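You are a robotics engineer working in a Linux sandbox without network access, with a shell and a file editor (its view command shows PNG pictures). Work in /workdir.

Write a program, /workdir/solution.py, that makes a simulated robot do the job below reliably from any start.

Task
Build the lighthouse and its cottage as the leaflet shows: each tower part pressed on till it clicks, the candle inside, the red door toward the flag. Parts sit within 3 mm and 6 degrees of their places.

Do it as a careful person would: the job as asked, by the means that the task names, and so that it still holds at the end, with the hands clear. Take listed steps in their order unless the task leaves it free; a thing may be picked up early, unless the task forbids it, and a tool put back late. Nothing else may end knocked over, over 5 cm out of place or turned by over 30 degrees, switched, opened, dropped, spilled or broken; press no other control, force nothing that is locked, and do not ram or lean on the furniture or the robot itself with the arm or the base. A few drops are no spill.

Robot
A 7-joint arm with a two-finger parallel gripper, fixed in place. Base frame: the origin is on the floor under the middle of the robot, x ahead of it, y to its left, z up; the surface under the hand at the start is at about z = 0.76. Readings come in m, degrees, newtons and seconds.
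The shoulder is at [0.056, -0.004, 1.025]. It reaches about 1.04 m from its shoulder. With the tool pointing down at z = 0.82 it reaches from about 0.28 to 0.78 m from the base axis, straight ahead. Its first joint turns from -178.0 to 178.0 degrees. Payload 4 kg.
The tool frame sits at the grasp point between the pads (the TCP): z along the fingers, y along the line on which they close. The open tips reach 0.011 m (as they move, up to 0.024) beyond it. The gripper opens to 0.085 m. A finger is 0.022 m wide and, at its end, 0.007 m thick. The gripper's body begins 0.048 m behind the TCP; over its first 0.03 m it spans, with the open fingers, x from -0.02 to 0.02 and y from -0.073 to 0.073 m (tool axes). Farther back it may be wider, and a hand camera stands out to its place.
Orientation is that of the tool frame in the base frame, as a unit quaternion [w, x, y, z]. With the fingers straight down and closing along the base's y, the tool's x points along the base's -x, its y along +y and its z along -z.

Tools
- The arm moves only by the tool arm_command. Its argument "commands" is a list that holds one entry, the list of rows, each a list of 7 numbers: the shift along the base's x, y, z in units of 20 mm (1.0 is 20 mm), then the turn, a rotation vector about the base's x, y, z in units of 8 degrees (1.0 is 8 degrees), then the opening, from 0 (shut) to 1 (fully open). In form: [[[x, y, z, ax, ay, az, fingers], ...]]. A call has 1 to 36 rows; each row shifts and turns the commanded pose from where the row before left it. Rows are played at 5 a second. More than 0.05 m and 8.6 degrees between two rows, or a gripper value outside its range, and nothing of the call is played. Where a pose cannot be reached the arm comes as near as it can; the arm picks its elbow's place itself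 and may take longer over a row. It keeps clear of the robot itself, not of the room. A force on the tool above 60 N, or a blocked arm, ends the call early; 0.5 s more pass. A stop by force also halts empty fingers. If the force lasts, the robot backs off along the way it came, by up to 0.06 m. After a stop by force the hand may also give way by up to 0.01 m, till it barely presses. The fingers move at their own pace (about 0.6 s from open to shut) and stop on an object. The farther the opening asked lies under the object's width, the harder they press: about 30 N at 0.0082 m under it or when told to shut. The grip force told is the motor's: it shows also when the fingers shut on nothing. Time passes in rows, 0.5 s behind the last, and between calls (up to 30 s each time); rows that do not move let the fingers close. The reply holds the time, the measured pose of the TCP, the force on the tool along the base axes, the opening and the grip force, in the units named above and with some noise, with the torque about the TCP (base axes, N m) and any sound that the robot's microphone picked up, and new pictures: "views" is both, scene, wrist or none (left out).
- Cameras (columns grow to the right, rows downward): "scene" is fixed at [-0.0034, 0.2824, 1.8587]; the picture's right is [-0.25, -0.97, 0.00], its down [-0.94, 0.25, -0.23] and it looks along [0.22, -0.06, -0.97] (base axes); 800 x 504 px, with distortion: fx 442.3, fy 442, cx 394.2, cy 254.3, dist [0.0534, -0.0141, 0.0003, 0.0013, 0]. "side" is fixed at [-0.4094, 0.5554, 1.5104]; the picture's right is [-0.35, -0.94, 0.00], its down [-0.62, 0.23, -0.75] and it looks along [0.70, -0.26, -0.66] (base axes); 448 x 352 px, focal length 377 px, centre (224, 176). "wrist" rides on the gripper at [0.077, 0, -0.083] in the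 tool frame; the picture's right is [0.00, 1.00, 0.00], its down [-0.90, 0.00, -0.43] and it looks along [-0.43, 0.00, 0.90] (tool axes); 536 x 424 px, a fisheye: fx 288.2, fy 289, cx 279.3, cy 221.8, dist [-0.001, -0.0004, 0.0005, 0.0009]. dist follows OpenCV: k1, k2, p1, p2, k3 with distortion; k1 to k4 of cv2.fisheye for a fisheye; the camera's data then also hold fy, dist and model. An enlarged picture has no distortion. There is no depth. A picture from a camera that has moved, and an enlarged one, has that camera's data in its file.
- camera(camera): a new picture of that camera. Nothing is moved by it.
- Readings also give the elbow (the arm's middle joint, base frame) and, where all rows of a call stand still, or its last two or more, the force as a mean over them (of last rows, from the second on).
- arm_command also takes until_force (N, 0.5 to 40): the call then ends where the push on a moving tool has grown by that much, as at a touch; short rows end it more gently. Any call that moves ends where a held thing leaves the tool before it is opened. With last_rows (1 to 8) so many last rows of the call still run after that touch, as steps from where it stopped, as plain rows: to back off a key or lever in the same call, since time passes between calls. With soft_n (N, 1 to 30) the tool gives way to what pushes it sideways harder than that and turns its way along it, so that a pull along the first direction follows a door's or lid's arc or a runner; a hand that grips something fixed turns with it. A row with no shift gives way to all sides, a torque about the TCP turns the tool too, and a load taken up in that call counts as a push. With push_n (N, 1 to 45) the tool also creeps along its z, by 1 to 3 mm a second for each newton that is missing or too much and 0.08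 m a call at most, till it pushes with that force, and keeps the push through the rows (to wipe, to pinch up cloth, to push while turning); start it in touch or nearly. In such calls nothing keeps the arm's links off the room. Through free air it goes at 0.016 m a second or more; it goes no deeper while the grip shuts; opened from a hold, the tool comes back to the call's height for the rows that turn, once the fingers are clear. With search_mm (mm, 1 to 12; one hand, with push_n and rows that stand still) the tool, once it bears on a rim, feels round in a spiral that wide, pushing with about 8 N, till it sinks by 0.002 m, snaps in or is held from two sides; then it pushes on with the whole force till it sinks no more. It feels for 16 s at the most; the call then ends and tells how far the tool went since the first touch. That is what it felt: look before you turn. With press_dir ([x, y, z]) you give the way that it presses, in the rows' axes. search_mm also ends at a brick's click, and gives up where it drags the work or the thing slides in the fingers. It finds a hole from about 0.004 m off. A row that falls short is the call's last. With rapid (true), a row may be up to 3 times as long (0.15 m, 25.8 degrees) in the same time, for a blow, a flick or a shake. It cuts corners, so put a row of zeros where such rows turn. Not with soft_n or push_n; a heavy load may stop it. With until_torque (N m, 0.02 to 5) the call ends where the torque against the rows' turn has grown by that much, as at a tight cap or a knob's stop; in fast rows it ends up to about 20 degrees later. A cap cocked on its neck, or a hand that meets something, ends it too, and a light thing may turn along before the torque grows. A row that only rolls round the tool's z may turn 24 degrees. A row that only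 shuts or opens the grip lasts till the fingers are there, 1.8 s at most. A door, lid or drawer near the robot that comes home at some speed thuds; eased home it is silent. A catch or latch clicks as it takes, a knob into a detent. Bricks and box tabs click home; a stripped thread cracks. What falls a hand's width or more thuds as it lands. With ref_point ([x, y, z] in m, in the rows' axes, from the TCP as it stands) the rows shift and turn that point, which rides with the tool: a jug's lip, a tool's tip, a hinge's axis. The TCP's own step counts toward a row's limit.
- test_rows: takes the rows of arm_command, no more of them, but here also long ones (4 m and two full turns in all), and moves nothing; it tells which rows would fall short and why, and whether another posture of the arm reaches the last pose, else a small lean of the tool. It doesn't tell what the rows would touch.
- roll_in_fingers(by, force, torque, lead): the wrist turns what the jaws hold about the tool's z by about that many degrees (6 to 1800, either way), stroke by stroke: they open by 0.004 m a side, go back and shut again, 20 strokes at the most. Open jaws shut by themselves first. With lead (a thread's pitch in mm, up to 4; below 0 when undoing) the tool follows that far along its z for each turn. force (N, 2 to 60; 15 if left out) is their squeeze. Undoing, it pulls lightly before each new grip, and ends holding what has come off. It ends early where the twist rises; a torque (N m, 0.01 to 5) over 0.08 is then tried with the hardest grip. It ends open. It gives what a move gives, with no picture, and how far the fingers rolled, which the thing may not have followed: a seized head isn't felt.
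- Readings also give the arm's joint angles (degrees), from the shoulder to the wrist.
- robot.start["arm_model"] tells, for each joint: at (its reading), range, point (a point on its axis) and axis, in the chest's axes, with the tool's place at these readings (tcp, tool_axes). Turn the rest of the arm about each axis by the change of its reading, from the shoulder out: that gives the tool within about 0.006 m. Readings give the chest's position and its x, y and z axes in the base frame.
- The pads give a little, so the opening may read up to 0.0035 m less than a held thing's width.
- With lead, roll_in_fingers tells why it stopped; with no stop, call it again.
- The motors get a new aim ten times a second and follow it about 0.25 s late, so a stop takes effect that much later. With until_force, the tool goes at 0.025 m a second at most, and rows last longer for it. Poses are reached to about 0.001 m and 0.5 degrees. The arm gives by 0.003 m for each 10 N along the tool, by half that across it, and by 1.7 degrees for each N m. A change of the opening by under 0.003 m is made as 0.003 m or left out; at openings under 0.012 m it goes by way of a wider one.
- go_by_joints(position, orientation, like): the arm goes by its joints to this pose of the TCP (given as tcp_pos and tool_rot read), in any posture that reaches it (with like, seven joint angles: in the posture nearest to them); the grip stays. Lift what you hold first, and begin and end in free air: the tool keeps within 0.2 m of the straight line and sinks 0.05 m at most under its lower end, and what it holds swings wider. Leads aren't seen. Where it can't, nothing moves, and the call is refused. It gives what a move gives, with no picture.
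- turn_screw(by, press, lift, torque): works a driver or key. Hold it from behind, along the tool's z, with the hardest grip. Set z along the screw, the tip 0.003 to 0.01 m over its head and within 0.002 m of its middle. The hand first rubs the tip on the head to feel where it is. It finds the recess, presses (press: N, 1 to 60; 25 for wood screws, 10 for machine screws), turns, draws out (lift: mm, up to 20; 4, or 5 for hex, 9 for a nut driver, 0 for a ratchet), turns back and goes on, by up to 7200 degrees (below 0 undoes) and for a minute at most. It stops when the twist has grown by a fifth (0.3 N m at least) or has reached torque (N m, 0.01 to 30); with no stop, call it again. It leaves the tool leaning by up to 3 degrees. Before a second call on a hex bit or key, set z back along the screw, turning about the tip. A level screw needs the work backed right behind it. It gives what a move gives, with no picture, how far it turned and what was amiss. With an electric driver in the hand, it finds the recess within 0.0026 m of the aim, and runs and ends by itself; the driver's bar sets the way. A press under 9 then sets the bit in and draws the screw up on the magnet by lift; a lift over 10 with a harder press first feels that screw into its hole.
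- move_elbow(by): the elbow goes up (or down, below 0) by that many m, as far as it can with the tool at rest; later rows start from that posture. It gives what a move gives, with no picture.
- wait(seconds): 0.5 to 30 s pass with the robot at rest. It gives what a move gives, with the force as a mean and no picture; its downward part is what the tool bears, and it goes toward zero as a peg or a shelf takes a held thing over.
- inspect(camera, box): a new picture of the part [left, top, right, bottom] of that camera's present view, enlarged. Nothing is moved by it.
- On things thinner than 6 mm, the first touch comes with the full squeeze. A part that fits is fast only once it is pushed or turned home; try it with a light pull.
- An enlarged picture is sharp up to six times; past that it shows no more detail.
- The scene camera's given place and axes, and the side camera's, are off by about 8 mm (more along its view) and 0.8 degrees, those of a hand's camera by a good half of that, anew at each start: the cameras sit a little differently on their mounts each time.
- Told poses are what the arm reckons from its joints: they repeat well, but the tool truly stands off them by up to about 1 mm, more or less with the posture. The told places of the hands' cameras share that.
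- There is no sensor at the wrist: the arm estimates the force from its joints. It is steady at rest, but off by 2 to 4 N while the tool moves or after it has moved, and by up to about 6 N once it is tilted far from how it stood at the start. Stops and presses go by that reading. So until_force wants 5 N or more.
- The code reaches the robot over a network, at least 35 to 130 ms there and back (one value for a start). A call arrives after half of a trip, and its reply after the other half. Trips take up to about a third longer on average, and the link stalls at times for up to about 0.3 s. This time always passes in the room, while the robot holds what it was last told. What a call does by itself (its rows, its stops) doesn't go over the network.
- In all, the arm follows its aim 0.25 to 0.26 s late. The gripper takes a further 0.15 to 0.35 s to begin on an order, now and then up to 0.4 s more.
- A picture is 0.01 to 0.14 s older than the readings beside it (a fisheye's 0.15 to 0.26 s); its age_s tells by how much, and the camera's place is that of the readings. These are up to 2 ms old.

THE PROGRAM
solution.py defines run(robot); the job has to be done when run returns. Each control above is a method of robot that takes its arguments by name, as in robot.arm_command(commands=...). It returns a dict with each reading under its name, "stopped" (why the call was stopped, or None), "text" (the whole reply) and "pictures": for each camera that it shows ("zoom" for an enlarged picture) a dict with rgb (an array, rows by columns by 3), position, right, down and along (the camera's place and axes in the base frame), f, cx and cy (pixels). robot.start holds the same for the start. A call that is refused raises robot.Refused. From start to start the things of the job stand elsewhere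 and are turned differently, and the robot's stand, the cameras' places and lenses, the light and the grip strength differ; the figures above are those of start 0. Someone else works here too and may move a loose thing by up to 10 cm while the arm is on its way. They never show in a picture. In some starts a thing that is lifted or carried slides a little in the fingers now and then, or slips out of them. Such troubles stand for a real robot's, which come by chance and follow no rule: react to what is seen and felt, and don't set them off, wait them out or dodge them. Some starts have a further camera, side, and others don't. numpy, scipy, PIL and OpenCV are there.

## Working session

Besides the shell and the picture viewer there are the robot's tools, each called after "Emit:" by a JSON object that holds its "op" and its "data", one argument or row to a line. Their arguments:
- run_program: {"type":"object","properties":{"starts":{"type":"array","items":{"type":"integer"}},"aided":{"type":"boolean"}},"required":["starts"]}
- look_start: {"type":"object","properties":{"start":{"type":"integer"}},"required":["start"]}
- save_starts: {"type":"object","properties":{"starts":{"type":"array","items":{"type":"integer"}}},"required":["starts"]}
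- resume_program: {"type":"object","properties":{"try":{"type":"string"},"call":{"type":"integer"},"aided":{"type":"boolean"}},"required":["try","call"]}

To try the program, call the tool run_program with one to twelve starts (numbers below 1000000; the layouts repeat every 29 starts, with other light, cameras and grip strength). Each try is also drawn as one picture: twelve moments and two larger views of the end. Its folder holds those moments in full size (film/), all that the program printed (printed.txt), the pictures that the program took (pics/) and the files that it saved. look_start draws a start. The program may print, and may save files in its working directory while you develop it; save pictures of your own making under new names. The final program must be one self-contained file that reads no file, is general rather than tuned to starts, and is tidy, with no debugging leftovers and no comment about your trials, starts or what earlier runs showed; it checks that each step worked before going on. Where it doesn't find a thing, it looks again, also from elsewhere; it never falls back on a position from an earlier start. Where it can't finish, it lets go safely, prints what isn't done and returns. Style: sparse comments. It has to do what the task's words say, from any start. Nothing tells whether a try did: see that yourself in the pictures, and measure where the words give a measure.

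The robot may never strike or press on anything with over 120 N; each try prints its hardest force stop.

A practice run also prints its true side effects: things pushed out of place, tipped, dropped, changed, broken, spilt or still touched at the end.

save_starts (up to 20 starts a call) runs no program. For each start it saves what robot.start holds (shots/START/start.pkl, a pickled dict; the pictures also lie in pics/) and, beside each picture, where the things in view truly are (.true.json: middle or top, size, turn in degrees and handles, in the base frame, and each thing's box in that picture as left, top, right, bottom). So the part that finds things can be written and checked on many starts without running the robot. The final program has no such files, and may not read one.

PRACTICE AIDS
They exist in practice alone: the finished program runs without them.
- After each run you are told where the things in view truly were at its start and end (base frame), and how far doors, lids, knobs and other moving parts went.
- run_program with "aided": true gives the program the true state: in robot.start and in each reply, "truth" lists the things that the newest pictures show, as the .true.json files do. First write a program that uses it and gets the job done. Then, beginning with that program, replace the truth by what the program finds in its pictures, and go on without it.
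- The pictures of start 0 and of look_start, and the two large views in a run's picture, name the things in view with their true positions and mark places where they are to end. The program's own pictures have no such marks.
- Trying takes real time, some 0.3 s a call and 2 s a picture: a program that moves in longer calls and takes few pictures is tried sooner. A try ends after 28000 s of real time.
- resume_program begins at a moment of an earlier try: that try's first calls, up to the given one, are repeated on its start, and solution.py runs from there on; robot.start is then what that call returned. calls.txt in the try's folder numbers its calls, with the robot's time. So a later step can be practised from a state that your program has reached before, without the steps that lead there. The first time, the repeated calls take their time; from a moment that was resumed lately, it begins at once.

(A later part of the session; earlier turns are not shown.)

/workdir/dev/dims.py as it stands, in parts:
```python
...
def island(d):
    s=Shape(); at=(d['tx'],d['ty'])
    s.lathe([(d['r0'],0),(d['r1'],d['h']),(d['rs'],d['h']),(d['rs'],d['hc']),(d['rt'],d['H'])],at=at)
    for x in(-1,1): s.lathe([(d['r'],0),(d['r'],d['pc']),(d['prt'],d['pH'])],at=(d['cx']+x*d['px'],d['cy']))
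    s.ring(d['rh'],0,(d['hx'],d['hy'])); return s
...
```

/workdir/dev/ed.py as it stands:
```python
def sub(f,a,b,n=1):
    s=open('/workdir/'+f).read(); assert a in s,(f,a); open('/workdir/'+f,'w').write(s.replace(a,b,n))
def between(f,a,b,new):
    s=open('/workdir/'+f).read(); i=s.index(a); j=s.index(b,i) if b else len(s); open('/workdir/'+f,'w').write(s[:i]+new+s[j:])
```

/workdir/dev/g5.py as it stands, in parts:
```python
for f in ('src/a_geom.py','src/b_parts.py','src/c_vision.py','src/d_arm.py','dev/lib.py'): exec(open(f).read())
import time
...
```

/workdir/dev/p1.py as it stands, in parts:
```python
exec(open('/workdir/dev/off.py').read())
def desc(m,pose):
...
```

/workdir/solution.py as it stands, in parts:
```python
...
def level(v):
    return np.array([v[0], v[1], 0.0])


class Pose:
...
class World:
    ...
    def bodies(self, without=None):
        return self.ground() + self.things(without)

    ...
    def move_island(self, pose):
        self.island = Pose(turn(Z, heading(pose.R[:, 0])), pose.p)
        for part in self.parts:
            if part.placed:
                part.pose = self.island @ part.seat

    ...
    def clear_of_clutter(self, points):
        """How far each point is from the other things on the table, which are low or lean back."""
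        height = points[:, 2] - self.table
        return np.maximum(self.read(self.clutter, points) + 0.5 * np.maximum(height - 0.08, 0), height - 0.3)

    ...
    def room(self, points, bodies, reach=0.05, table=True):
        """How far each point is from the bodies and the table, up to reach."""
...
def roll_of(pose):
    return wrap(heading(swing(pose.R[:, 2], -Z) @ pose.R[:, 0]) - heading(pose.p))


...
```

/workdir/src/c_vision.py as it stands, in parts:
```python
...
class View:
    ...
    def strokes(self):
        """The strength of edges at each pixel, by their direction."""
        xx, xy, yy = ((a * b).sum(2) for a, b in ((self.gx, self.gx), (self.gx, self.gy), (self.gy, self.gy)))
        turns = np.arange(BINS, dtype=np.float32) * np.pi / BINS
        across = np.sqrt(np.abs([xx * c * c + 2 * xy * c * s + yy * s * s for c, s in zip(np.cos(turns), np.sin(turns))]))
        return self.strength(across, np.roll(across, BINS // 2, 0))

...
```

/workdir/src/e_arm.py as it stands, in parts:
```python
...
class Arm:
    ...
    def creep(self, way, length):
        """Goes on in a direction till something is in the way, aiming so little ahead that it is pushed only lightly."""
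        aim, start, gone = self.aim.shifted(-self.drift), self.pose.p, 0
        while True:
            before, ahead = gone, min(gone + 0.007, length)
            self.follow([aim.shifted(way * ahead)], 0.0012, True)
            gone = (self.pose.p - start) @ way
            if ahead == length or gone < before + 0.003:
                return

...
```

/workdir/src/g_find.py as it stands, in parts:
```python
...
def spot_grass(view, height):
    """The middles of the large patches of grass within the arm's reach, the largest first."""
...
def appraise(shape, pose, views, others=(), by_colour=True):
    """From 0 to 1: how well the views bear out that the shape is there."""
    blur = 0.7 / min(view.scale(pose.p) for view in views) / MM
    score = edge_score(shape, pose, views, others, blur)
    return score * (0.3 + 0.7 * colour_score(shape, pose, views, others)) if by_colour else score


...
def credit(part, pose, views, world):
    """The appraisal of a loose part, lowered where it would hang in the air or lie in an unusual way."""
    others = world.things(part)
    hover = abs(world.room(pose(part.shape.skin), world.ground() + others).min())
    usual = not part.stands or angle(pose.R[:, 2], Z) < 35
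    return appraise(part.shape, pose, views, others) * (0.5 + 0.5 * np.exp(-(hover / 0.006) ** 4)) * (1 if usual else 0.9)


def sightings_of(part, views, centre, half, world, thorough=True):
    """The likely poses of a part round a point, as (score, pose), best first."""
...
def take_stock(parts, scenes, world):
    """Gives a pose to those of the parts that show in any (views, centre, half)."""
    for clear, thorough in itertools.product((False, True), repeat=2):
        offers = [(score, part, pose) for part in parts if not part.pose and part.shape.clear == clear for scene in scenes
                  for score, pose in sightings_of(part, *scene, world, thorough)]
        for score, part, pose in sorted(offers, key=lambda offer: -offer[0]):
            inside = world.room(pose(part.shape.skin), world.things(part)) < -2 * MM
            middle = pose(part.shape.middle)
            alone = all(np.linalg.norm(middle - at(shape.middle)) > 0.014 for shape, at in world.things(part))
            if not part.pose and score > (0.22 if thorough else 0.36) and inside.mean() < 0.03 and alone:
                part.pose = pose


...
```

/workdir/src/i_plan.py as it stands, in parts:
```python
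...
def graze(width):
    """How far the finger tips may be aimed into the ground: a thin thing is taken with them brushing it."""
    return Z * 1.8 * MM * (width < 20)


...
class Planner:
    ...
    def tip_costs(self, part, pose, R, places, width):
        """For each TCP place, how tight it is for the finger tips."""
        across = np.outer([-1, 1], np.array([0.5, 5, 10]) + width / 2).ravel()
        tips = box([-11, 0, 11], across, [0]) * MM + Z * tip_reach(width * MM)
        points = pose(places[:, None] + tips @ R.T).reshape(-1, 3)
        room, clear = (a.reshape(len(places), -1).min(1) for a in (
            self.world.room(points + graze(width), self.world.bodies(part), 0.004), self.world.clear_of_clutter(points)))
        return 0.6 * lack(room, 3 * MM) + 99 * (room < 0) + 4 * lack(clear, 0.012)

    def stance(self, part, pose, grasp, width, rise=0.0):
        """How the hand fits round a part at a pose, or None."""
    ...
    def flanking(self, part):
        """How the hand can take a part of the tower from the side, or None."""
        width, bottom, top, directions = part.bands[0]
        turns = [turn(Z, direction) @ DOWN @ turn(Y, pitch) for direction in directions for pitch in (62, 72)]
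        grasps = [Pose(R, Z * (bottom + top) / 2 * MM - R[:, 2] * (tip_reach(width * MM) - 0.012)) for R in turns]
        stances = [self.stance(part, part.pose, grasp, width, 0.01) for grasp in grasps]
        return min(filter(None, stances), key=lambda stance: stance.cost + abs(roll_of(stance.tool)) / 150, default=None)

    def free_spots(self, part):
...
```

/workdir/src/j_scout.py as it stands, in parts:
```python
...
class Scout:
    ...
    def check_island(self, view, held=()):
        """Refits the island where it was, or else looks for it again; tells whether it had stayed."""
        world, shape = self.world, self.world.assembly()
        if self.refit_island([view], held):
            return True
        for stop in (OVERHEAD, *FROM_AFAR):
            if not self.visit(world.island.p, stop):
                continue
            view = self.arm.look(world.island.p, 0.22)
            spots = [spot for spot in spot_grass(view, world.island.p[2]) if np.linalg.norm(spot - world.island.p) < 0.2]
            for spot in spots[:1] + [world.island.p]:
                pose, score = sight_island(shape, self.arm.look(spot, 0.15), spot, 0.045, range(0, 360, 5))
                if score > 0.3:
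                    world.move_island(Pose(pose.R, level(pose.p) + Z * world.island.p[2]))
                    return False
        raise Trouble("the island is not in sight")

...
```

```bash
cd /workdir && cat > /tmp/e.py <<'EOF'
import sys; sys.path.insert(0,'/workdir/dev')
from ed import *
sub('src/c_vision.py', """        across = np.sqrt(np.abs([xx * c * c + 2 * xy * c * s + yy * s * s for c, s in zip(np.cos(turns), np.sin(turns))]))
""", """        squares = [xx * c * c + 2 * xy * c * s + yy * s * s for c, s in zip(np.cos(turns), np.sin(turns))]
        across = np.sqrt(np.abs(squares))
""")
sub('src/e_arm.py', "Goes on in a direction till something is in the way, aiming so little ahead that it is pushed only lightly.", "Goes on in a direction till something is in the way, aiming so little ahead that the push stays light.")
sub('src/g_find.py', """    return appraise(part.shape, pose, views, others) * (0.5 + 0.5 * np.exp(-(hover / 0.006) ** 4)) * (1 if usual else 0.9)
""", """    borne = 0.5 + 0.5 * np.exp(-(hover / 0.006) ** 4)
    return appraise(part.shape, pose, views, others) * borne * (1 if usual else 0.9)
""")
sub('src/g_find.py', """        offers = [(score, part, pose) for part in parts if not part.pose and part.shape.clear == clear for scene in scenes
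                  for score, pose in sightings_of(part, *scene, world, thorough)]
""", """        offers = [(score, part, pose) for part in parts if not part.pose and part.shape.clear == clear
                  for scene in scenes for score, pose in sightings_of(part, *scene, world, thorough)]
""")
sub('src/i_plan.py', """        room, clear = (a.reshape(len(places), -1).min(1) for a in (
            self.world.room(points + graze(width), self.world.bodies(part), 0.004), self.world.clear_of_clutter(points)))
""", """        room = self.world.room(points + graze(width), self.world.bodies(part), 0.004).reshape(len(places), -1).min(1)
        clear = self.world.clear_of_clutter(points).reshape(len(places), -1).min(1)
""")
sub('src/i_plan.py', """        stances = [self.stance(part, part.pose, grasp, width, 0.01) for grasp in grasps]
        return min(filter(None, stances), key=lambda stance: stance.cost + abs(roll_of(stance.tool)) / 150, default=None)
""", """        stances = filter(None, [self.stance(part, part.pose, grasp, width, 0.01) for grasp in grasps])
        return min(stances, key=lambda stance: stance.cost + abs(roll_of(stance.tool)) / 150, default=None)
""")
sub('src/j_scout.py', """            spots = [spot for spot in spot_grass(view, world.island.p[2]) if np.linalg.norm(spot - world.island.p) < 0.2]
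            for spot in spots[:1] + [world.island.p]:
""", """            last = world.island.p
            spots = [spot for spot in spot_grass(view, last[2]) if np.linalg.norm(spot - last) < 0.2]
            for spot in spots[:1] + [last]:
""")
sub('src/j_scout.py', "world.move_island(Pose(pose.R, level(pose.p) + Z * world.island.p[2]))", "world.move_island(Pose(pose.R, level(pose.p) + Z * last[2]))")
EOF
python3 /tmp/e.py; ./mk.sh final; awk 'length>120 {print FILENAME": "FNR": "$0}' src/*.py; md5sum solution.py
```

```text
4a3c34d94961e74c7a69864b29e6f311  solution.py
```

Emit:
{"op": "run_program", "data": {
  "starts": [97,96,101,106],
  "aided": true
}}

```text
start 97: the program ran to its end; ended at 1066 s after 668 calls; force stops 0; side effects: none; picture: runs/036_start97/film.png
truly, at the start (base frame, m): rocky island middle [0.526, 0.442, 0.78], turned -43.0 degrees; battery candle middle [0.74, 0.036, 0.785], turned 54.0 degrees; white cottage middle [0.781, 0.302, 0.787], turned 88.0 degrees; blue cottage roof middle [0.708, 0.21, 0.782], turned 87.0 degrees; yellow flag pole middle [0.86, 0.128, 0.766], turned -82.0 degrees; large white storey middle [0.382, 0.605, 0.788], turned 119.0 degrees; large red storey middle [0.347, 0.527, 0.785], turned -38.0 degrees; small white storey middle [0.227, 0.792, 0.788], turned 158.0 degrees; small red storey middle [0.292, 0.579, 0.788], turned -46.0 degrees; blue gallery middle [0.193, 0.639, 0.781], turned 160.0 degrees; clear lantern middle [0.644, 0.274, 0.788], turned 95.0 degrees; red dome middle [0.634, 0.116, 0.785], turned 6.0 degrees
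truly, at the end (base frame, m): rocky island middle [0.526, 0.442, 0.78], turned -43.0 degrees; battery candle middle [0.499, 0.484, 0.957], turned 102.0 degrees; white cottage middle [0.565, 0.413, 0.808], turned -43.0 degrees; blue cottage roof middle [0.566, 0.413, 0.833], turned 136.0 degrees; yellow flag pole middle [0.515, 0.383, 0.822], turned -44.0 degrees; large white storey middle [0.499, 0.484, 0.814], turned 137.0 degrees; large red storey middle [0.499, 0.484, 0.846], turned -112.0 degrees; small white storey middle [0.499, 0.484, 0.878], turned 137.0 degrees; small red storey middle [0.499, 0.484, 0.91], turned -58.0 degrees; blue gallery middle [0.499, 0.484, 0.935], turned 132.0 degrees; clear lantern middle [0.499, 0.484, 0.959], turned 108.0 degrees; red dome middle [0.499, 0.484, 0.989], turned 9.0 degrees; lighthouse leaflet middle [0.7, 0.601, 0.893], turned -45.0 degrees; cottage board middle [0.726, 0.21, 0.775], turned -45.0 degrees; tower board middle [0.282, 0.674, 0.764], turned -46.0 degrees
11 of 11 parts are in place and 7 joints have clicked.

start 96: the program ran to its end; ended at 840 s after 567 calls; force stops 0; side effects: none; picture: runs/036_start96/film.png
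truly, at the start (base frame, m): rocky island middle [0.505, 0.349, 0.78], turned 140.0 degrees; battery candle middle [0.606, 0.103, 0.785], turned -120.0 degrees; white cottage middle [0.769, 0.139, 0.787], turned 78.0 degrees; blue cottage roof middle [0.788, 0.013, 0.782], turned 170.0 degrees; yellow flag pole middle [0.891, 0.105, 0.764], turned 119.0 degrees; large white storey middle [0.414, 0.517, 0.787], turned -70.0 degrees; large red storey middle [0.128, 0.614, 0.788], turned 63.0 degrees; small white storey middle [0.233, 0.673, 0.788], turned -92.0 degrees; small red storey middle [0.163, 0.545, 0.788], turned -127.0 degrees; blue gallery middle [0.309, 0.579, 0.781], turned -170.0 degrees; clear lantern middle [0.72, 0.252, 0.788], turned -127.0 degrees; red dome middle [0.673, 0.094, 0.788], turned -45.0 degrees; lighthouse leaflet middle [0.7, 0.53, 0.893], turned -45.0 degrees; cottage board middle [0.726, 0.14, 0.775], turned -45.0 degrees; tower board middle [0.28, 0.585, 0.764], turned -45.0 degrees
truly, at the end (base frame, m): rocky island middle [0.505, 0.349, 0.78], turned 140.0 degrees; battery candle middle [0.533, 0.309, 0.957], turned -100.0 degrees; white cottage middle [0.463, 0.376, 0.808], turned 140.0 degrees; blue cottage roof middle [0.463, 0.376, 0.833], turned 140.0 degrees; yellow flag pole middle [0.512, 0.408, 0.822], turned 141.0 degrees; large white storey middle [0.534, 0.309, 0.814], turned -131.0 degrees; large red storey middle [0.534, 0.309, 0.846], turned 23.0 degrees; small white storey middle [0.534, 0.309, 0.878], turned -130.0 degrees; small red storey middle [0.534, 0.309, 0.91], turned -167.0 degrees; blue gallery middle [0.534, 0.309, 0.935], turned 165.0 degrees; clear lantern middle [0.534, 0.309, 0.96],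 turned -106.0 degrees; red dome middle [0.534, 0.309, 0.99], turned -25.0 degrees; lighthouse leaflet middle [0.7, 0.53, 0.893], turned -45.0 degrees; tower board middle [0.28, 0.585, 0.764], turned -45.0 degrees; cottage board middle [0.726, 0.14, 0.775], turned -45.0 degrees
11 of 11 parts are in place and 7 joints have clicked.

start 101: the program ran to its end; ended at 965 s after 602 calls; force stops 0; side effects: none; picture: runs/036_start101/film.png
truly, at the start (base frame, m): rocky island middle [0.321, 0.409, 0.78], turned 122.0 degrees; battery candle middle [0.429, 0.259, 0.78], turned 51.0 degrees; white cottage middle [0.669, 0.262, 0.787], turned -67.0 degrees; blue cottage roof middle [0.61, 0.056, 0.782], turned -36.0 degrees; yellow flag pole middle [0.699, 0.192, 0.773], turned -82.0 degrees; large white storey middle [0.222, 0.62, 0.788], turned -53.0 degrees; large red storey middle [0.026, 0.612, 0.788], turned -1.0 degrees; small white storey middle [0.128, 0.751, 0.788], turned -45.0 degrees; small red storey middle [0.093, 0.52, 0.787], turned -1.0 degrees; blue gallery middle [0.139, 0.656, 0.781], turned -45.0 degrees; clear lantern middle [0.466, 0.201, 0.788], turned -21.0 degrees; red dome middle [0.536, 0.164, 0.788], turned -147.0 degrees; tower board middle [0.139, 0.656, 0.764], turned -45.0 degrees
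truly, at the end (base frame, m): rocky island middle [0.321, 0.41, 0.78], turned 122.0 degrees; battery candle middle [0.337, 0.362, 0.957], turned 155.0 degrees; white cottage middle [0.29, 0.448, 0.808], turned 122.0 degrees; blue cottage roof middle [0.29, 0.448, 0.833], turned -58.0 degrees; yellow flag pole middle [0.347, 0.464, 0.822], turned 120.0 degrees; large white storey middle [0.337, 0.362, 0.814], turned -58.0 degrees; large red storey middle [0.337, 0.362, 0.846], turned -43.0 degrees; small white storey middle [0.337, 0.362, 0.878], turned -59.0 degrees; small red storey middle [0.337, 0.362, 0.91], turned 7.0 degrees; blue gallery middle [0.337, 0.362, 0.935], turned -73.0 degrees; clear lantern middle [0.337, 0.362, 0.96], turned -3.0 degrees; red dome middle [0.337, 0.362, 0.99], turned -114.0 degrees; lighthouse leaflet middle [0.558, 0.601, 0.893], turned -45.0 degrees; tower board middle [0.139, 0.656, 0.764], turned -45.0 degrees; cottage board middle [0.59, 0.194, 0.775], turned -52.0 degrees; striped menu card middle [0.274, 0.848, 0.802], turned -10.0 degrees
11 of 11 parts are in place and 7 joints have clicked.

start 106: the program ran to its end; ended at 921 s after 588 calls; force stops 0; side effects: none; picture: runs/036_start106/film.png
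truly, at the start (base frame, m): rocky island middle [0.398, 0.391, 0.78], turned -46.0 degrees; battery candle middle [0.441, 0.236, 0.772], turned -136.0 degrees; white cottage middle [0.591, 0.27, 0.787], turned -54.0 degrees; blue cottage roof middle [0.69, 0.041, 0.78], turned 11.0 degrees; yellow flag pole middle [0.607, 0.07, 0.773], turned 5.0 degrees; large white storey middle [0.208, 0.58, 0.788], turned 51.0 degrees; large red storey middle [0.189, 0.466, 0.788], turned 97.0 degrees; small white storey middle [0.077, 0.724, 0.786], turned -121.0 degrees; small red storey middle [0.097, 0.515, 0.788], turned 109.0 degrees; blue gallery middle [0.076, 0.612, 0.781], turned -139.0 degrees; clear lantern middle [0.561, -0.024, 0.785], turned 137.0 degrees; red dome middle [0.475, 0.109, 0.788], turned -45.0 degrees; tower board middle [0.146, 0.587, 0.764], turned -47.0 degrees; lighthouse leaflet middle [0.558, 0.53, 0.893], turned -45.0 degrees; striped menu card middle [0.274, 0.778, 0.802], turned -10.0 degrees
truly, at the end (base frame, m): rocky island middle [0.399, 0.389, 0.78], turned -47.0 degrees; battery candle middle [0.375, 0.432, 0.957], turned 76.0 degrees; white cottage middle [0.437, 0.358, 0.808], turned -47.0 degrees; blue cottage roof middle [0.437, 0.357, 0.833], turned 133.0 degrees; yellow flag pole middle [0.385, 0.331, 0.822], turned -48.0 degrees; large white storey middle [0.375, 0.433, 0.814], turned 43.0 degrees; large red storey middle [0.375, 0.433, 0.846], turned 65.0 degrees; small white storey middle [0.375, 0.433, 0.878], turned -136.0 degrees; small red storey middle [0.375, 0.433, 0.91], turned 77.0 degrees; blue gallery middle [0.375, 0.433, 0.935], turned 174.0 degrees; clear lantern middle [0.375, 0.433, 0.96], turned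 135.0 degrees; red dome middle [0.375, 0.433, 0.99], turned -17.0 degrees; lighthouse leaflet middle [0.558, 0.53, 0.893], turned -45.0 degrees; cottage board middle [0.581, 0.139, 0.775], turned -44.0 degrees; tower board middle [0.146, 0.587, 0.764], turned -47.0 degrees
11 of 11 parts are in place and 7 joints have clicked.
```

Emit:
{"op": "run_program", "data": {
  "starts": [20,21,22,23,24,25,26,27,28,1000,3000,4008],
  "aided": false
}}

```text
start 20: the program ran to its end; ended at 969 s after 571 calls; force stops 0; side effects: none; picture: runs/037_start20/film.png
truly, at the start (base frame, m): rocky island middle [0.477, 0.385, 0.78], turned -45.0 degrees; battery candle middle [0.613, 0.181, 0.785], turned -175.0 degrees; white cottage middle [0.661, 0.142, 0.787], turned 58.0 degrees; blue cottage roof middle [0.767, 0.095, 0.782], turned -165.0 degrees; yellow flag pole middle [0.632, 0.053, 0.77], turned -65.0 degrees; large white storey middle [0.326, 0.529, 0.788], turned 145.0 degrees; large red storey middle [0.184, 0.588, 0.788], turned -67.0 degrees; small white storey middle [0.194, 0.718, 0.788], turned -137.0 degrees; small red storey middle [0.219, 0.482, 0.788], turned 127.0 degrees; blue gallery middle [0.237, 0.651, 0.781], turned -131.0 degrees; clear lantern middle [0.576, 0.237, 0.788], turned 55.0 degrees; red dome middle [0.68, 0.277, 0.788], turned -141.0 degrees; tower board middle [0.234, 0.624, 0.764], turned -43.0 degrees
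truly, at the end (base frame, m): rocky island middle [0.477, 0.385, 0.78], turned -45.0 degrees; battery candle middle [0.451, 0.428, 0.957], turned -145.0 degrees; white cottage middle [0.516, 0.355, 0.808], turned -45.0 degrees; blue cottage roof middle [0.517, 0.355, 0.833], turned -45.0 degrees; yellow flag pole middle [0.465, 0.327, 0.822], turned -45.0 degrees; large white storey middle [0.452, 0.428, 0.814], turned 135.0 degrees; large red storey middle [0.452, 0.428, 0.846], turned -97.0 degrees; small white storey middle [0.452, 0.428, 0.878], turned -135.0 degrees; small red storey middle [0.452, 0.428, 0.91], turned 112.0 degrees; blue gallery middle [0.452, 0.428, 0.935], turned -161.0 degrees; clear lantern middle [0.452, 0.428, 0.96], turned 87.0 degrees; red dome middle [0.452, 0.428, 0.99], turned -111.0 degrees; cottage board middle [0.687, 0.17, 0.775], turned -43.0 degrees; lighthouse leaflet middle [0.664, 0.566, 0.893], turned -45.0 degrees; tower board middle [0.234, 0.624, 0.764], turned -43.0 degrees
11 of 11 parts are in place and 7 joints have clicked.

start 21: the program ran to its end; ended at 1044 s after 572 calls; force stops 0; side effects: none; picture: runs/037_start21/film.png
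truly, at the start (base frame, m): rocky island middle [0.419, 0.288, 0.78], turned -137.0 degrees; battery candle middle [0.781, 0.104, 0.785], turned 24.0 degrees; white cottage middle [0.624, 0.112, 0.787], turned 141.0 degrees; blue cottage roof middle [0.722, -0.074, 0.78], turned -31.0 degrees; yellow flag pole middle [0.756, 0.205, 0.764], turned 35.0 degrees; large white storey middle [0.324, 0.46, 0.788], turned 67.0 degrees; large red storey middle [0.099, 0.549, 0.788], turned 56.0 degrees; small white storey middle [0.157, 0.638, 0.786], turned 128.0 degrees; small red storey middle [0.147, 0.416, 0.788], turned -159.0 degrees; blue gallery middle [0.222, 0.503, 0.781], turned -48.0 degrees; clear lantern middle [0.582, 0.163, 0.788], turned 35.0 degrees; red dome middle [0.588, 0.05, 0.788], turned 120.0 degrees; tower board middle [0.222, 0.503, 0.764], turned -48.0 degrees
truly, at the end (base frame, m): rocky island middle [0.419, 0.288, 0.78], turned -137.0 degrees; battery candle middle [0.463, 0.312, 0.957], turned 3.0 degrees; white cottage middle [0.387, 0.25, 0.808], turned -137.0 degrees; blue cottage roof middle [0.387, 0.251, 0.833], turned -137.0 degrees; yellow flag pole middle [0.361, 0.302, 0.822], turned -137.0 degrees; large white storey middle [0.462, 0.312, 0.813], turned 43.0 degrees; large red storey middle [0.462, 0.312, 0.845], turned 9.0 degrees; small white storey middle [0.462, 0.312, 0.878], turned 43.0 degrees; small red storey middle [0.462, 0.312, 0.91], turned 154.0 degrees; blue gallery middle [0.462, 0.312, 0.935], turned -81.0 degrees; clear lantern middle [0.462, 0.312, 0.959], turned 48.0 degrees; red dome middle [0.462, 0.312, 0.989], turned 149.0 degrees; cottage board middle [0.655, 0.069, 0.775], turned -45.0 degrees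; tower board middle [0.222, 0.503, 0.764], turned -48.0 degrees; lighthouse leaflet middle [0.629, 0.459, 0.893], turned -45.0 degrees
11 of 11 parts are in place and 7 joints have clicked.

start 22: the program ran to its end; ended at 932 s after 545 calls; force stops 0; side effects: none; picture: runs/037_start22/film.png
truly, at the start (base frame, m): rocky island middle [0.35, 0.418, 0.78], turned -161.0 degrees; battery candle middle [0.57, 0.359, 0.785], turned 75.0 degrees; white cottage middle [0.574, 0.242, 0.787], turned -120.0 degrees; blue cottage roof middle [0.726, 0.145, 0.779], turned 41.0 degrees; yellow flag pole middle [0.619, 0.182, 0.773], turned -43.0 degrees; large white storey middle [0.145, 0.65, 0.788], turned -171.0 degrees; large red storey middle [0.051, 0.736, 0.788], turned 72.0 degrees; small white storey middle [0.205, 0.574, 0.788], turned 75.0 degrees; small red storey middle [0.041, 0.596, 0.788], turned 122.0 degrees; blue gallery middle [0.11, 0.532, 0.781], turned -14.0 degrees; clear lantern middle [0.529, 0.321, 0.788], turned 149.0 degrees; red dome middle [0.427, 0.188, 0.787], turned 12.0 degrees
truly, at the end (base frame, m): rocky island middle [0.35, 0.418, 0.78], turned -161.0 degrees; battery candle middle [0.4, 0.423, 0.957], turned 94.0 degrees; white cottage middle [0.306, 0.397, 0.808], turned -161.0 degrees; blue cottage roof middle [0.305, 0.397, 0.833], turned -161.0 degrees; yellow flag pole middle [0.303, 0.455, 0.822], turned -161.0 degrees; large white storey middle [0.4, 0.423, 0.814], turned -161.0 degrees; large red storey middle [0.4, 0.423, 0.846], turned 31.0 degrees; small white storey middle [0.4, 0.423, 0.878], turned 19.0 degrees; small red storey middle [0.4, 0.423, 0.91], turned 81.0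 degrees; blue gallery middle [0.4, 0.423, 0.935], turned -40.0 degrees; clear lantern middle [0.4, 0.423, 0.96], turned 170.0 degrees; red dome middle [0.4, 0.423, 0.99], turned 15.0 degrees; cottage board middle [0.585, 0.21, 0.775], turned -45.0 degrees; lighthouse leaflet middle [0.558, 0.601, 0.893], turned -45.0 degrees; tower board middle [0.109, 0.656, 0.764], turned -44.0 degrees
11 of 11 parts are in place and 7 joints have clicked.

start 23: the program ran to its end; ended at 1075 s after 589 calls; force stops 0; side effects: none; picture: runs/037_start23/film.png
truly, at the start (base frame, m): rocky island middle [0.446, 0.35, 0.78], turned 42.0 degrees; battery candle middle [0.542, 0.209, 0.785], turned 2.0 degrees; white cottage middle [0.71, 0.142, 0.787], turned -120.0 degrees; blue cottage roof middle [0.671, -0.039, 0.782], turned 87.0 degrees; yellow flag pole middle [0.803, 0.126, 0.773], turned 168.0 degrees; large white storey middle [0.305, 0.574, 0.788], turned -45.0 degrees; large red storey middle [0.115, 0.545, 0.788], turned -65.0 degrees; small white storey middle [0.297, 0.465, 0.786], turned 122.0 degrees; small red storey middle [0.21, 0.397, 0.784], turned -83.0 degrees; blue gallery middle [0.211, 0.616, 0.781], turned 101.0 degrees; clear lantern middle [0.699, 0.231, 0.788], turned -55.0 degrees; red dome middle [0.655, 0.085, 0.788], turned 52.0 degrees; cottage board middle [0.656, 0.136, 0.775], turned -45.0 degrees
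truly, at the end (base frame, m): rocky island middle [0.446, 0.35, 0.78], turned 42.0 degrees; battery candle middle [0.402, 0.326, 0.957], turned 30.0 degrees; white cottage middle [0.478, 0.387, 0.808], turned 43.0 degrees; blue cottage roof middle [0.478, 0.388, 0.833], turned 43.0 degrees; yellow flag pole middle [0.504, 0.335, 0.822], turned 41.0 degrees; large white storey middle [0.402, 0.326, 0.814], turned -50.0 degrees; large red storey middle [0.402, 0.326, 0.846], turned -99.0 degrees; small white storey middle [0.402, 0.326, 0.878], turned 42.0 degrees; small red storey middle [0.402, 0.326, 0.91], turned -101.0 degrees; blue gallery middle [0.402, 0.326, 0.935], turned 70.0 degrees; clear lantern middle [0.402, 0.326, 0.96], turned -27.0 degrees; red dome middle [0.402, 0.326, 0.99], turned 81.0 degrees; lighthouse leaflet middle [0.629, 0.53, 0.893], turned -45.0 degrees; cottage board middle [0.656, 0.136, 0.775], turned -45.0 degrees; tower board middle [0.21, 0.585, 0.764], turned -45.0 degrees
11 of 11 parts are in place and 7 joints have clicked.

start 24: the program ran to its end; ended at 1040 s after 591 calls; force stops 0; side effects: none; picture: runs/037_start24/film.png
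truly, at the start (base frame, m): rocky island middle [0.417, 0.436, 0.78], turned -126.0 degrees; battery candle middle [0.573, 0.115, 0.785], turned -41.0 degrees; white cottage middle [0.624, 0.257, 0.787], turned 3.0 degrees; blue cottage roof middle [0.645, 0.105, 0.782], turned 60.0 degrees; yellow flag pole middle [0.799, 0.201, 0.776], turned -174.0 degrees; large white storey middle [0.281, 0.658, 0.788], turned -45.0 degrees; large red storey middle [0.067, 0.693, 0.788], turned -82.0 degrees; small white storey middle [0.128, 0.786, 0.788], turned 40.0 degrees; small red storey middle [0.211, 0.526, 0.788], turned -22.0 degrees; blue gallery middle [0.154, 0.624, 0.781], turned -113.0 degrees; clear lantern middle [0.542, 0.324, 0.788], turned -1.0 degrees; red dome middle [0.543, 0.2, 0.788], turned 150.0 degrees; tower board middle [0.186, 0.669, 0.764], turned -45.0 degrees
truly, at the end (base frame, m): rocky island middle [0.417, 0.436, 0.78], turned -126.0 degrees; battery candle middle [0.455, 0.468, 0.957], turned -17.0 degrees; white cottage middle [0.393, 0.393, 0.808], turned -126.0 degrees; blue cottage roof middle [0.393, 0.393, 0.833], turned 54.0 degrees; yellow flag pole middle [0.358, 0.439, 0.822], turned -122.0 degrees; large white storey middle [0.455, 0.468, 0.814], turned -36.0 degrees; large red storey middle [0.455, 0.468, 0.846], turned -133.0 degrees; small white storey middle [0.455, 0.468, 0.878], turned -36.0 degrees; small red storey middle [0.455, 0.468, 0.91], turned -58.0 degrees; blue gallery middle [0.455, 0.468, 0.935], turned -150.0 degrees; clear lantern middle [0.455, 0.468, 0.96], turned 9.0 degrees; red dome middle [0.455, 0.468, 0.99], turned 174.0 degrees; cottage board middle [0.616, 0.239, 0.775], turned -46.0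 degrees; lighthouse leaflet middle [0.594, 0.636, 0.893], turned -45.0 degrees; tower board middle [0.186, 0.669, 0.764], turned -45.0 degrees
11 of 11 parts are in place and 7 joints have clicked.

start 25: the program ran to its end; ended at 1130 s after 654 calls; force stops 0; side effects: none; picture: runs/037_start25/film.png
truly, at the start (base frame, m): rocky island middle [0.365, 0.413, 0.78], turned -138.0 degrees; battery candle middle [0.518, 0.373, 0.772], turned 43.0 degrees; white cottage middle [0.625, 0.302, 0.787], turned 145.0 degrees; blue cottage roof middle [0.63, 0.112, 0.782], turned 16.0 degrees; yellow flag pole middle [0.703, 0.151, 0.77], turned 54.0 degrees; large white storey middle [0.206, 0.605, 0.788], turned 121.0 degrees; large red storey middle [-0.006, 0.706, 0.786], turned 40.0 degrees; small white storey middle [0.126, 0.743, 0.788], turned -44.0 degrees; small red storey middle [0.109, 0.546, 0.788], turned 119.0 degrees; blue gallery middle [0.139, 0.647, 0.781], turned -44.0 degrees; clear lantern middle [0.446, 0.279, 0.786], turned 32.0 degrees; red dome middle [0.473, 0.167, 0.788], turned -102.0 degrees; tower board middle [0.139, 0.647, 0.764], turned -44.0 degrees
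truly, at the end (base frame, m): rocky island middle [0.366, 0.413, 0.78], turned -138.0 degrees; battery candle middle [0.41, 0.436, 0.957], turned 53.0 degrees; white cottage middle [0.333, 0.375, 0.808], turned -138.0 degrees; blue cottage roof middle [0.333, 0.375, 0.833], turned -138.0 degrees; yellow flag pole middle [0.308, 0.428, 0.822], turned -139.0 degrees; large white storey middle [0.409, 0.436, 0.814], turned 132.0 degrees; large red storey middle [0.409, 0.436, 0.846], turned -40.0 degrees; small white storey middle [0.409, 0.436, 0.878], turned -50.0 degrees; small red storey middle [0.409, 0.436, 0.91], turned 85.0 degrees; blue gallery middle [0.409, 0.436, 0.935], turned -72.0 degrees; clear lantern middle [0.409, 0.436, 0.96], turned 118.0 degrees; red dome middle [0.409, 0.436, 0.99], turned -73.0 degrees; cottage board middle [0.585, 0.212, 0.775], turned -46.0 degrees; lighthouse leaflet middle [0.558, 0.601, 0.893], turned -45.0 degrees; tower board middle [0.139, 0.647, 0.764], turned -44.0 degrees
11 of 11 parts are in place and 7 joints have clicked.

start 26: the program ran to its end; ended at 987 s after 588 calls; force stops 0; side effects: none; picture: runs/037_start26/film.png
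truly, at the start (base frame, m): rocky island middle [0.471, 0.424, 0.78], turned -139.0 degrees; battery candle middle [0.811, 0.142, 0.785], turned 23.0 degrees; white cottage middle [0.718, 0.222, 0.787], turned -138.0 degrees; blue cottage roof middle [0.758, 0.104, 0.782], turned 54.0 degrees; yellow flag pole middle [0.64, 0.319, 0.77], turned -142.0 degrees; large white storey middle [0.348, 0.602, 0.788], turned 47.0 degrees; large red storey middle [0.149, 0.636, 0.788], turned -87.0 degrees; small white storey middle [0.194, 0.779, 0.787], turned 50.0 degrees; small red storey middle [0.263, 0.54, 0.788], turned 4.0 degrees; blue gallery middle [0.278, 0.662, 0.781], turned -47.0 degrees; clear lantern middle [0.81, 0.217, 0.788], turned -150.0 degrees; red dome middle [0.644, 0.145, 0.788], turned -78.0 degrees; cottage board middle [0.718, 0.211, 0.775], turned -51.0 degrees
truly, at the end (base frame, m): rocky island middle [0.471, 0.424, 0.78], turned -139.0 degrees; battery candle middle [0.515, 0.447, 0.957], turned 32.0 degrees; white cottage middle [0.438, 0.388, 0.808], turned -139.0 degrees; blue cottage roof middle [0.438, 0.389, 0.833], turned -139.0 degrees; yellow flag pole middle [0.414, 0.441, 0.822], turned -140.0 degrees; large white storey middle [0.516, 0.447, 0.814], turned 40.0 degrees; large red storey middle [0.516, 0.447, 0.846], turned -119.0 degrees; small white storey middle [0.516, 0.447, 0.878], turned 41.0 degrees; small red storey middle [0.516, 0.447, 0.91], turned -16.0 degrees; blue gallery middle [0.516, 0.447, 0.935], turned -66.0 degrees; clear lantern middle [0.516, 0.447, 0.96], turned -154.0 degrees; red dome middle [0.516, 0.447, 0.99], turned -52.0 degrees; cottage board middle [0.718, 0.211, 0.775], turned -51.0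 degrees; tower board middle [0.278, 0.662, 0.764], turned -47.0 degrees; lighthouse leaflet middle [0.7, 0.601, 0.893], turned -45.0 degrees
11 of 11 parts are in place and 7 joints have clicked.

start 27: the program did not end by itself; ended at 45 s after 29 calls; force stops 0; side effects: none; picture: runs/037_start27/film.png
truly, at the start (base frame, m): rocky island middle [0.395, 0.417, 0.78], turned -132.0 degrees; battery candle middle [0.515, 0.248, 0.785], turned 82.0 degrees; white cottage middle [0.619, 0.171, 0.787], turned 108.0 degrees; blue cottage roof middle [0.587, 0.068, 0.782], turned 155.0 degrees; yellow flag pole middle [0.481, 0.302, 0.772], turned 115.0 degrees; large white storey middle [0.26, 0.63, 0.788], turned -42.0 degrees; large red storey middle [0.089, 0.747, 0.788], turned -94.0 degrees; small white storey middle [0.112, 0.605, 0.788], turned -149.0 degrees; small red storey middle [0.16, 0.524, 0.788], turned 175.0 degrees; blue gallery middle [0.013, 0.66, 0.781], turned 159.0 degrees; clear lantern middle [0.547, 0.359, 0.788], turned 25.0 degrees; red dome middle [0.482, 0.173, 0.788], turned -94.0 degrees; tower board middle [0.166, 0.657, 0.764], turned -44.0 degrees
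truly, at the end (base frame, m): rocky island middle [0.395, 0.417, 0.78], turned -132.0 degrees; battery candle middle [0.515, 0.248, 0.785], turned 82.0 degrees; white cottage middle [0.619, 0.171, 0.787], turned 108.0 degrees; blue cottage roof middle [0.587, 0.068, 0.782], turned 155.0 degrees; yellow flag pole middle [0.481, 0.302, 0.772], turned 115.0 degrees; large white storey middle [0.26, 0.63, 0.788], turned -42.0 degrees; large red storey middle [0.089, 0.747, 0.788], turned -94.0 degrees; small white storey middle [0.112, 0.605, 0.788], turned -149.0 degrees; small red storey middle [0.16, 0.524, 0.788], turned 175.0 degrees; blue gallery middle [0.013, 0.66, 0.781], turned 159.0 degrees; clear lantern middle [0.547, 0.359, 0.788], turned 25.0 degrees; red dome middle [0.482, 0.173, 0.788], turned -94.0 degrees; tower board middle [0.166, 0.657, 0.764], turned -44.0 degrees; lighthouse leaflet middle [0.558, 0.601, 0.893], turned -45.0 degrees; striped menu card middle [0.274, 0.848, 0.802], turned -10.0 degrees; wrapped sailboat biscuit middle [0.341, 0.912, 0.831], turned -9.0 degrees

start 28: the program ran to its end; ended at 957 s after 541 calls; force stops 0; side effects: none; picture: runs/037_start28/film.png
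truly, at the start (base frame, m): rocky island middle [0.53, 0.383, 0.78], turned -33.0 degrees; battery candle middle [0.673, 0.154, 0.785], turned -88.0 degrees; white cottage middle [0.801, 0.138, 0.787], turned 173.0 degrees; blue cottage roof middle [0.761, 0.04, 0.782], turned 116.0 degrees; yellow flag pole middle [0.636, 0.211, 0.77], turned -133.0 degrees; large white storey middle [0.137, 0.644, 0.785], turned 158.0 degrees; large red storey middle [0.364, 0.497, 0.788], turned -70.0 degrees; small white storey middle [0.272, 0.73, 0.788], turned 29.0 degrees; small red storey middle [0.295, 0.55, 0.788], turned 115.0 degrees; blue gallery middle [0.32, 0.662, 0.781], turned -67.0 degrees; clear lantern middle [0.771, 0.299, 0.788], turned 170.0 degrees; red dome middle [0.714, 0.212, 0.788], turned -31.0 degrees; cottage board middle [0.765, 0.175, 0.775], turned -44.0 degrees
truly, at the end (base frame, m): rocky island middle [0.53, 0.383, 0.78], turned -33.0 degrees; battery candle middle [0.496, 0.42, 0.957], turned -59.0 degrees; white cottage middle [0.574, 0.362, 0.808], turned -33.0 degrees; blue cottage roof middle [0.574, 0.362, 0.833], turned 147.0 degrees; yellow flag pole middle [0.53, 0.323, 0.822], turned -33.0 degrees; large white storey middle [0.496, 0.42, 0.813], turned 57.0 degrees; large red storey middle [0.496, 0.42, 0.846], turned -89.0 degrees; small white storey middle [0.496, 0.42, 0.878], turned -33.0 degrees; small red storey middle [0.496, 0.42, 0.91], turned 97.0 degrees; blue gallery middle [0.496, 0.42, 0.935], turned -84.0 degrees; clear lantern middle [0.496, 0.42, 0.959], turned -164.0 degrees; red dome middle [0.496, 0.42, 0.99], turned -4.0 degrees; cottage board middle [0.765, 0.175, 0.775], turned -44.0 degrees; lighthouse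 leaflet middle [0.735, 0.566, 0.893], turned -45.0 degrees; tower board middle [0.321, 0.631, 0.764], turned -44.0 degrees
11 of 11 parts are in place and 7 joints have clicked.

start 1000: the program ran to its end; ended at 1095 s after 644 calls; force stops 0; side effects: none; picture: runs/037_start1000/film.png
truly, at the start (base frame, m): rocky island middle [0.321, 0.409, 0.78], turned 122.0 degrees; battery candle middle [0.429, 0.259, 0.78], turned 51.0 degrees; white cottage middle [0.669, 0.262, 0.787], turned -67.0 degrees; blue cottage roof middle [0.61, 0.056, 0.782], turned -36.0 degrees; yellow flag pole middle [0.699, 0.192, 0.773], turned -82.0 degrees; large white storey middle [0.222, 0.62, 0.788], turned -53.0 degrees; large red storey middle [0.026, 0.612, 0.788], turned -1.0 degrees; small white storey middle [0.128, 0.751, 0.788], turned -45.0 degrees; small red storey middle [0.093, 0.52, 0.787], turned -1.0 degrees; blue gallery middle [0.139, 0.656, 0.781], turned -45.0 degrees; clear lantern middle [0.466, 0.201, 0.788], turned -21.0 degrees; red dome middle [0.536, 0.164, 0.788], turned -147.0 degrees
truly, at the end (base frame, m): rocky island middle [0.321, 0.41, 0.78], turned 122.0 degrees; battery candle middle [0.336, 0.362, 0.957], turned 148.0 degrees; white cottage middle [0.29, 0.448, 0.808], turned 122.0 degrees; blue cottage roof middle [0.29, 0.448, 0.833], turned -58.0 degrees; yellow flag pole middle [0.347, 0.464, 0.822], turned 119.0 degrees; large white storey middle [0.337, 0.362, 0.814], turned -58.0 degrees; large red storey middle [0.337, 0.362, 0.846], turned -44.0 degrees; small white storey middle [0.337, 0.362, 0.878], turned -61.0 degrees; small red storey middle [0.337, 0.362, 0.91], turned -6.0 degrees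; blue gallery middle [0.337, 0.362, 0.935], turned -74.0 degrees; clear lantern middle [0.337, 0.362, 0.96], turned 1.0 degrees; red dome middle [0.337, 0.362, 0.99], turned -113.0 degrees; lighthouse leaflet middle [0.558, 0.601, 0.893], turned -45.0 degrees; tower board middle [0.139, 0.656, 0.764], turned -45.0 degrees; cottage board middle [0.59, 0.194, 0.775], turned -52.0 degrees; striped menu card middle [0.274, 0.848, 0.802], turned -10.0 degrees
11 of 11 parts are in place and 7 joints have clicked.

start 3000: the program ran to its end; ended at 979 s after 573 calls; force stops 0; side effects: none; picture: runs/037_start3000/film.png
truly, at the start (base frame, m): rocky island middle [0.399, 0.367, 0.78], turned 148.0 degrees; battery candle middle [0.638, 0.091, 0.785], turned 40.0 degrees; white cottage middle [0.624, 0.316, 0.787], turned -12.0 degrees; blue cottage roof middle [0.673, 0.038, 0.782], turned -126.0 degrees; yellow flag pole middle [0.58, 0.082, 0.773], turned 83.0 degrees; large white storey middle [0.188, 0.43, 0.784], turned 27.0 degrees; large red storey middle [0.022, 0.593, 0.787], turned -44.0 degrees; small white storey middle [0.139, 0.73, 0.788], turned 57.0 degrees; small red storey middle [0.109, 0.55, 0.788], turned -126.0 degrees; blue gallery middle [0.174, 0.62, 0.781], turned -45.0 degrees; clear lantern middle [0.527, 0.243, 0.788], turned -44.0 degrees; red dome middle [0.6, 0.169, 0.788], turned 69.0 degrees; tower board middle [0.174, 0.62, 0.764], turned -45.0 degrees
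truly, at the end (base frame, m): rocky island middle [0.4, 0.368, 0.78], turned 148.0 degrees; battery candle middle [0.434, 0.332, 0.957], turned 68.0 degrees; white cottage middle [0.355, 0.389, 0.808], turned 148.0 degrees; blue cottage roof middle [0.355, 0.389, 0.833], turned -32.0 degrees; yellow flag pole middle [0.399, 0.427, 0.822], turned 148.0 degrees; large white storey middle [0.434, 0.332, 0.814], turned -32.0 degrees; large red storey middle [0.434, 0.332, 0.846], turned -43.0 degrees; small white storey middle [0.434, 0.332, 0.878], turned 59.0 degrees; small red storey middle [0.434, 0.332, 0.91], turned -159.0 degrees; blue gallery middle [0.434, 0.332, 0.935], turned -77.0 degrees; clear lantern middle [0.434, 0.332, 0.96], turned -32.0 degrees; red dome middle [0.434, 0.332, 0.99], turned 96.0 degrees; lighthouse leaflet middle [0.594, 0.566, 0.893], turned -45.0 degrees; cottage board middle [0.62, 0.175, 0.775], turned -45.0 degrees; tower board middle [0.174, 0.62, 0.764], turned -45.0 degrees
11 of 11 parts are in place and 7 joints have clicked.

start 4008: the program ran to its end; ended at 955 s after 563 calls; force stops 0; side effects: none; picture: runs/037_start4008/film.png
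truly, at the start (base frame, m): rocky island middle [0.415, 0.415, 0.78], turned -44.0 degrees; battery candle middle [0.476, 0.174, 0.785], turned 132.0 degrees; white cottage middle [0.624, 0.203, 0.787], turned -83.0 degrees; blue cottage roof middle [0.679, 0.101, 0.782], turned 118.0 degrees; yellow flag pole middle [0.698, 0.242, 0.773], turned 38.0 degrees; large white storey middle [0.296, 0.565, 0.788], turned 107.0 degrees; large red storey middle [0.068, 0.553, 0.787], turned -73.0 degrees; small white storey middle [0.207, 0.669, 0.788], turned -5.0 degrees; small red storey middle [0.001, 0.63, 0.786], turned -9.0 degrees; blue gallery middle [0.075, 0.676, 0.781], turned -38.0 degrees; clear lantern middle [0.534, 0.264, 0.785], turned 33.0 degrees; red dome middle [0.52, 0.123, 0.788], turned -162.0 degrees; tower board middle [0.177, 0.626, 0.764], turned -47.0 degrees; lighthouse leaflet middle [0.594, 0.565, 0.893], turned -45.0 degrees
truly, at the end (base frame, m): rocky island middle [0.415, 0.415, 0.78], turned -44.0 degrees; battery candle middle [0.389, 0.457, 0.957], turned 162.0 degrees; white cottage middle [0.454, 0.385, 0.808], turned -44.0 degrees; blue cottage roof middle [0.454, 0.385, 0.833], turned 137.0 degrees; yellow flag pole middle [0.403, 0.356, 0.822], turned -45.0 degrees; large white storey middle [0.389, 0.457, 0.813], turned 136.0 degrees; large red storey middle [0.389, 0.457, 0.846], turned -70.0 degrees; small white storey middle [0.389, 0.457, 0.878], turned -45.0 degrees; small red storey middle [0.389, 0.457, 0.91], turned 7.0 degrees; blue gallery middle [0.389, 0.457, 0.935], turned -83.0 degrees; clear lantern middle [0.389, 0.457, 0.959], turned 121.0 degrees; red dome middle [0.389, 0.457, 0.99], turned -131.0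 degrees; lighthouse leaflet middle [0.594, 0.565, 0.893], turned -45.0 degrees; cottage board middle [0.633, 0.158, 0.775], turned -47.0 degrees; tower board middle [0.177, 0.626, 0.764], turned -47.0 degrees
11 of 11 parts are in place and 7 joints have clicked.
```

```bash
cd /workdir; ls -la --time-style=full-iso runs/037_start27 runs/037_start27/pics | head -60; cat runs/037_start27/printed.txt | head -30; tail -8 runs/037_start27/calls.txt; for r in runs/037_*; do echo $r $(sed -n '29,31p' $r/calls.txt | tr '\n' ' '); done; nproc; free -g
```

```text
runs/037_start27:
total 1848
drwxr-xr-x   4 agent agent    4096 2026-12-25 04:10:00.202104448 +0000 .
drwxr-xr-x 123 agent agent    4096 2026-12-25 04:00:44.490081009 +0000 ..
-rw-r--r--   1 agent agent     561 1970-01-01 00:00:00.000000000 +0000 calls.txt
drwxr-xr-x   2 agent agent    4096 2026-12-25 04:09:59.810104431 +0000 film
-rw-r--r--   1 agent agent 1771572 1970-01-01 00:00:00.000000000 +0000 film.png
drwxr-xr-x   2 agent agent    4096 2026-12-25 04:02:06.453934876 +0000 pics
-rw-r--r--   1 agent agent       0 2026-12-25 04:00:42.590080928 +0000 printed.txt
-rw-r--r--   1 agent agent   95705 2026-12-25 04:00:42.136924038 +0000 solution.py

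runs/037_start27/pics:
total 6296
drwxr-xr-x 2 agent agent   4096 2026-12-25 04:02:06.453934876 +0000 .
drwxr-xr-x 4 agent agent   4096 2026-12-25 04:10:00.202104448 +0000 ..
-rw-r--r-- 1 agent agent    275 1970-01-01 00:00:00.000000000 +0000 000_scene.json
-rw-r--r-- 1 agent agent 705474 1970-01-01 00:00:00.000000000 +0000 000_scene.png
-rw-r--r-- 1 agent agent    200 1970-01-01 00:00:00.000000000 +0000 000_side.json
-rw-r--r-- 1 agent agent 278069 1970-01-01 00:00:00.000000000 +0000 000_side.png
-rw-r--r-- 1 agent agent    271 1970-01-01 00:00:00.000000000 +0000 000_wrist.json
-rw-r--r-- 1 agent agent 383047 1970-01-01 00:00:00.000000000 +0000 000_wrist.png
-rw-r--r-- 1 agent agent    197 1970-01-01 00:00:00.000000000 +0000 001_zoom.json
-rw-r--r-- 1 agent agent 738283 1970-01-01 00:00:00.000000000 +0000 001_zoom.png
-rw-r--r-- 1 agent agent    198 1970-01-01 00:00:00.000000000 +0000 005_zoom.json
-rw-r--r-- 1 agent agent 507915 1970-01-01 00:00:00.000000000 +0000 005_zoom.png
-rw-r--r-- 1 agent agent    198 1970-01-01 00:00:00.000000000 +0000 006_zoom.json
-rw-r--r-- 1 agent agent 398014 1970-01-01 00:00:00.000000000 +0000 006_zoom.png
-rw-r--r-- 1 agent agent    198 1970-01-01 00:00:00.000000000 +0000 010_zoom.json
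-rw-r--r-- 1 agent agent 401268 1970-01-01 00:00:00.000000000 +0000 010_zoom.png
-rw-r--r-- 1 agent agent    200 1970-01-01 00:00:00.000000000 +0000 013_zoom.json
-rw-r--r-- 1 agent agent 385311 1970-01-01 00:00:00.000000000 +0000 013_zoom.png
-rw-r--r-- 1 agent agent    202 1970-01-01 00:00:00.000000000 +0000 017_zoom.json
-rw-r--r-- 1 agent agent 384170 1970-01-01 00:00:00.000000000 +0000 017_zoom.png
-rw-r--r-- 1 agent agent    196 1970-01-01 00:00:00.000000000 +0000 020_zoom.json
-rw-r--r-- 1 agent agent 370311 1970-01-01 00:00:00.000000000 +0000 020_zoom.png
-rw-r--r-- 1 agent agent    200 1970-01-01 00:00:00.000000000 +0000 024_zoom.json
-rw-r--r-- 1 agent agent 443549 1970-01-01 00:00:00.000000000 +0000 024_zoom.png
-rw-r--r-- 1 agent agent    200 1970-01-01 00:00:00.000000000 +0000 028_zoom.json
-rw-r--r-- 1 agent agent 444128 1970-01-01 00:00:00.000000000 +0000 028_zoom.png
-rw-r--r-- 1 agent agent    197 1970-01-01 00:00:00.000000000 +0000 032_zoom.json
-rw-r--r-- 1 agent agent 452730 1970-01-01 00:00:00.000000000 +0000 032_zoom.png
-rw-r--r-- 1 agent agent    202 1970-01-01 00:00:00.000000000 +0000 035_zoom.json
-rw-r--r-- 1 agent agent 458357 1970-01-01 00:00:00.000000000 +0000 035_zoom.png
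22 35.8 s arm_command
23 36.0 s inspect
24 36.8 s test_rows
25 42.2 s arm_command
26 42.4 s inspect
27 42.5 s test_rows
28 45.2 s arm_command
29 45.3 s inspect
runs/037_start1000 29 42.1 s inspect 30 42.1 s test_rows 31 46.7 s arm_command
runs/037_start20 29 45.0 s test_rows 30 47.6 s arm_command 31 47.6 s inspect
runs/037_start21 29 47.7 s inspect 30 47.8 s test_rows 31 51.7 s arm_command
runs/037_start22 29 39.8 s inspect 30 39.8 s test_rows 31 44.5 s arm_command
runs/037_start23 29 46.5 s test_rows 30 49.2 s arm_command 31 49.3 s inspect
runs/037_start24 29 44.6 s test_rows 30 47.2 s arm_command 31 47.3 s inspect
runs/037_start25 29 41.3 s inspect 30 41.3 s test_rows 31 45.5 s arm_command
runs/037_start26 29 47.0 s test_rows 30 49.7 s arm_command 31 49.8 s inspect
runs/037_start27 29 45.3 s inspect
runs/037_start28 29 46.9 s test_rows 30 49.6 s arm_command 31 49.7 s inspect
runs/037_start3000 29 43.5 s inspect 30 43.6 s test_rows 31 47.5 s arm_command
runs/037_start4008 29 41.2 s inspect 30 41.3 s test_rows 31 45.7 s arm_command
2
               total        used        free      shared  buff/cache   available
Mem:               3           0           3           0           0           3
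Swap:              0           0           0
```

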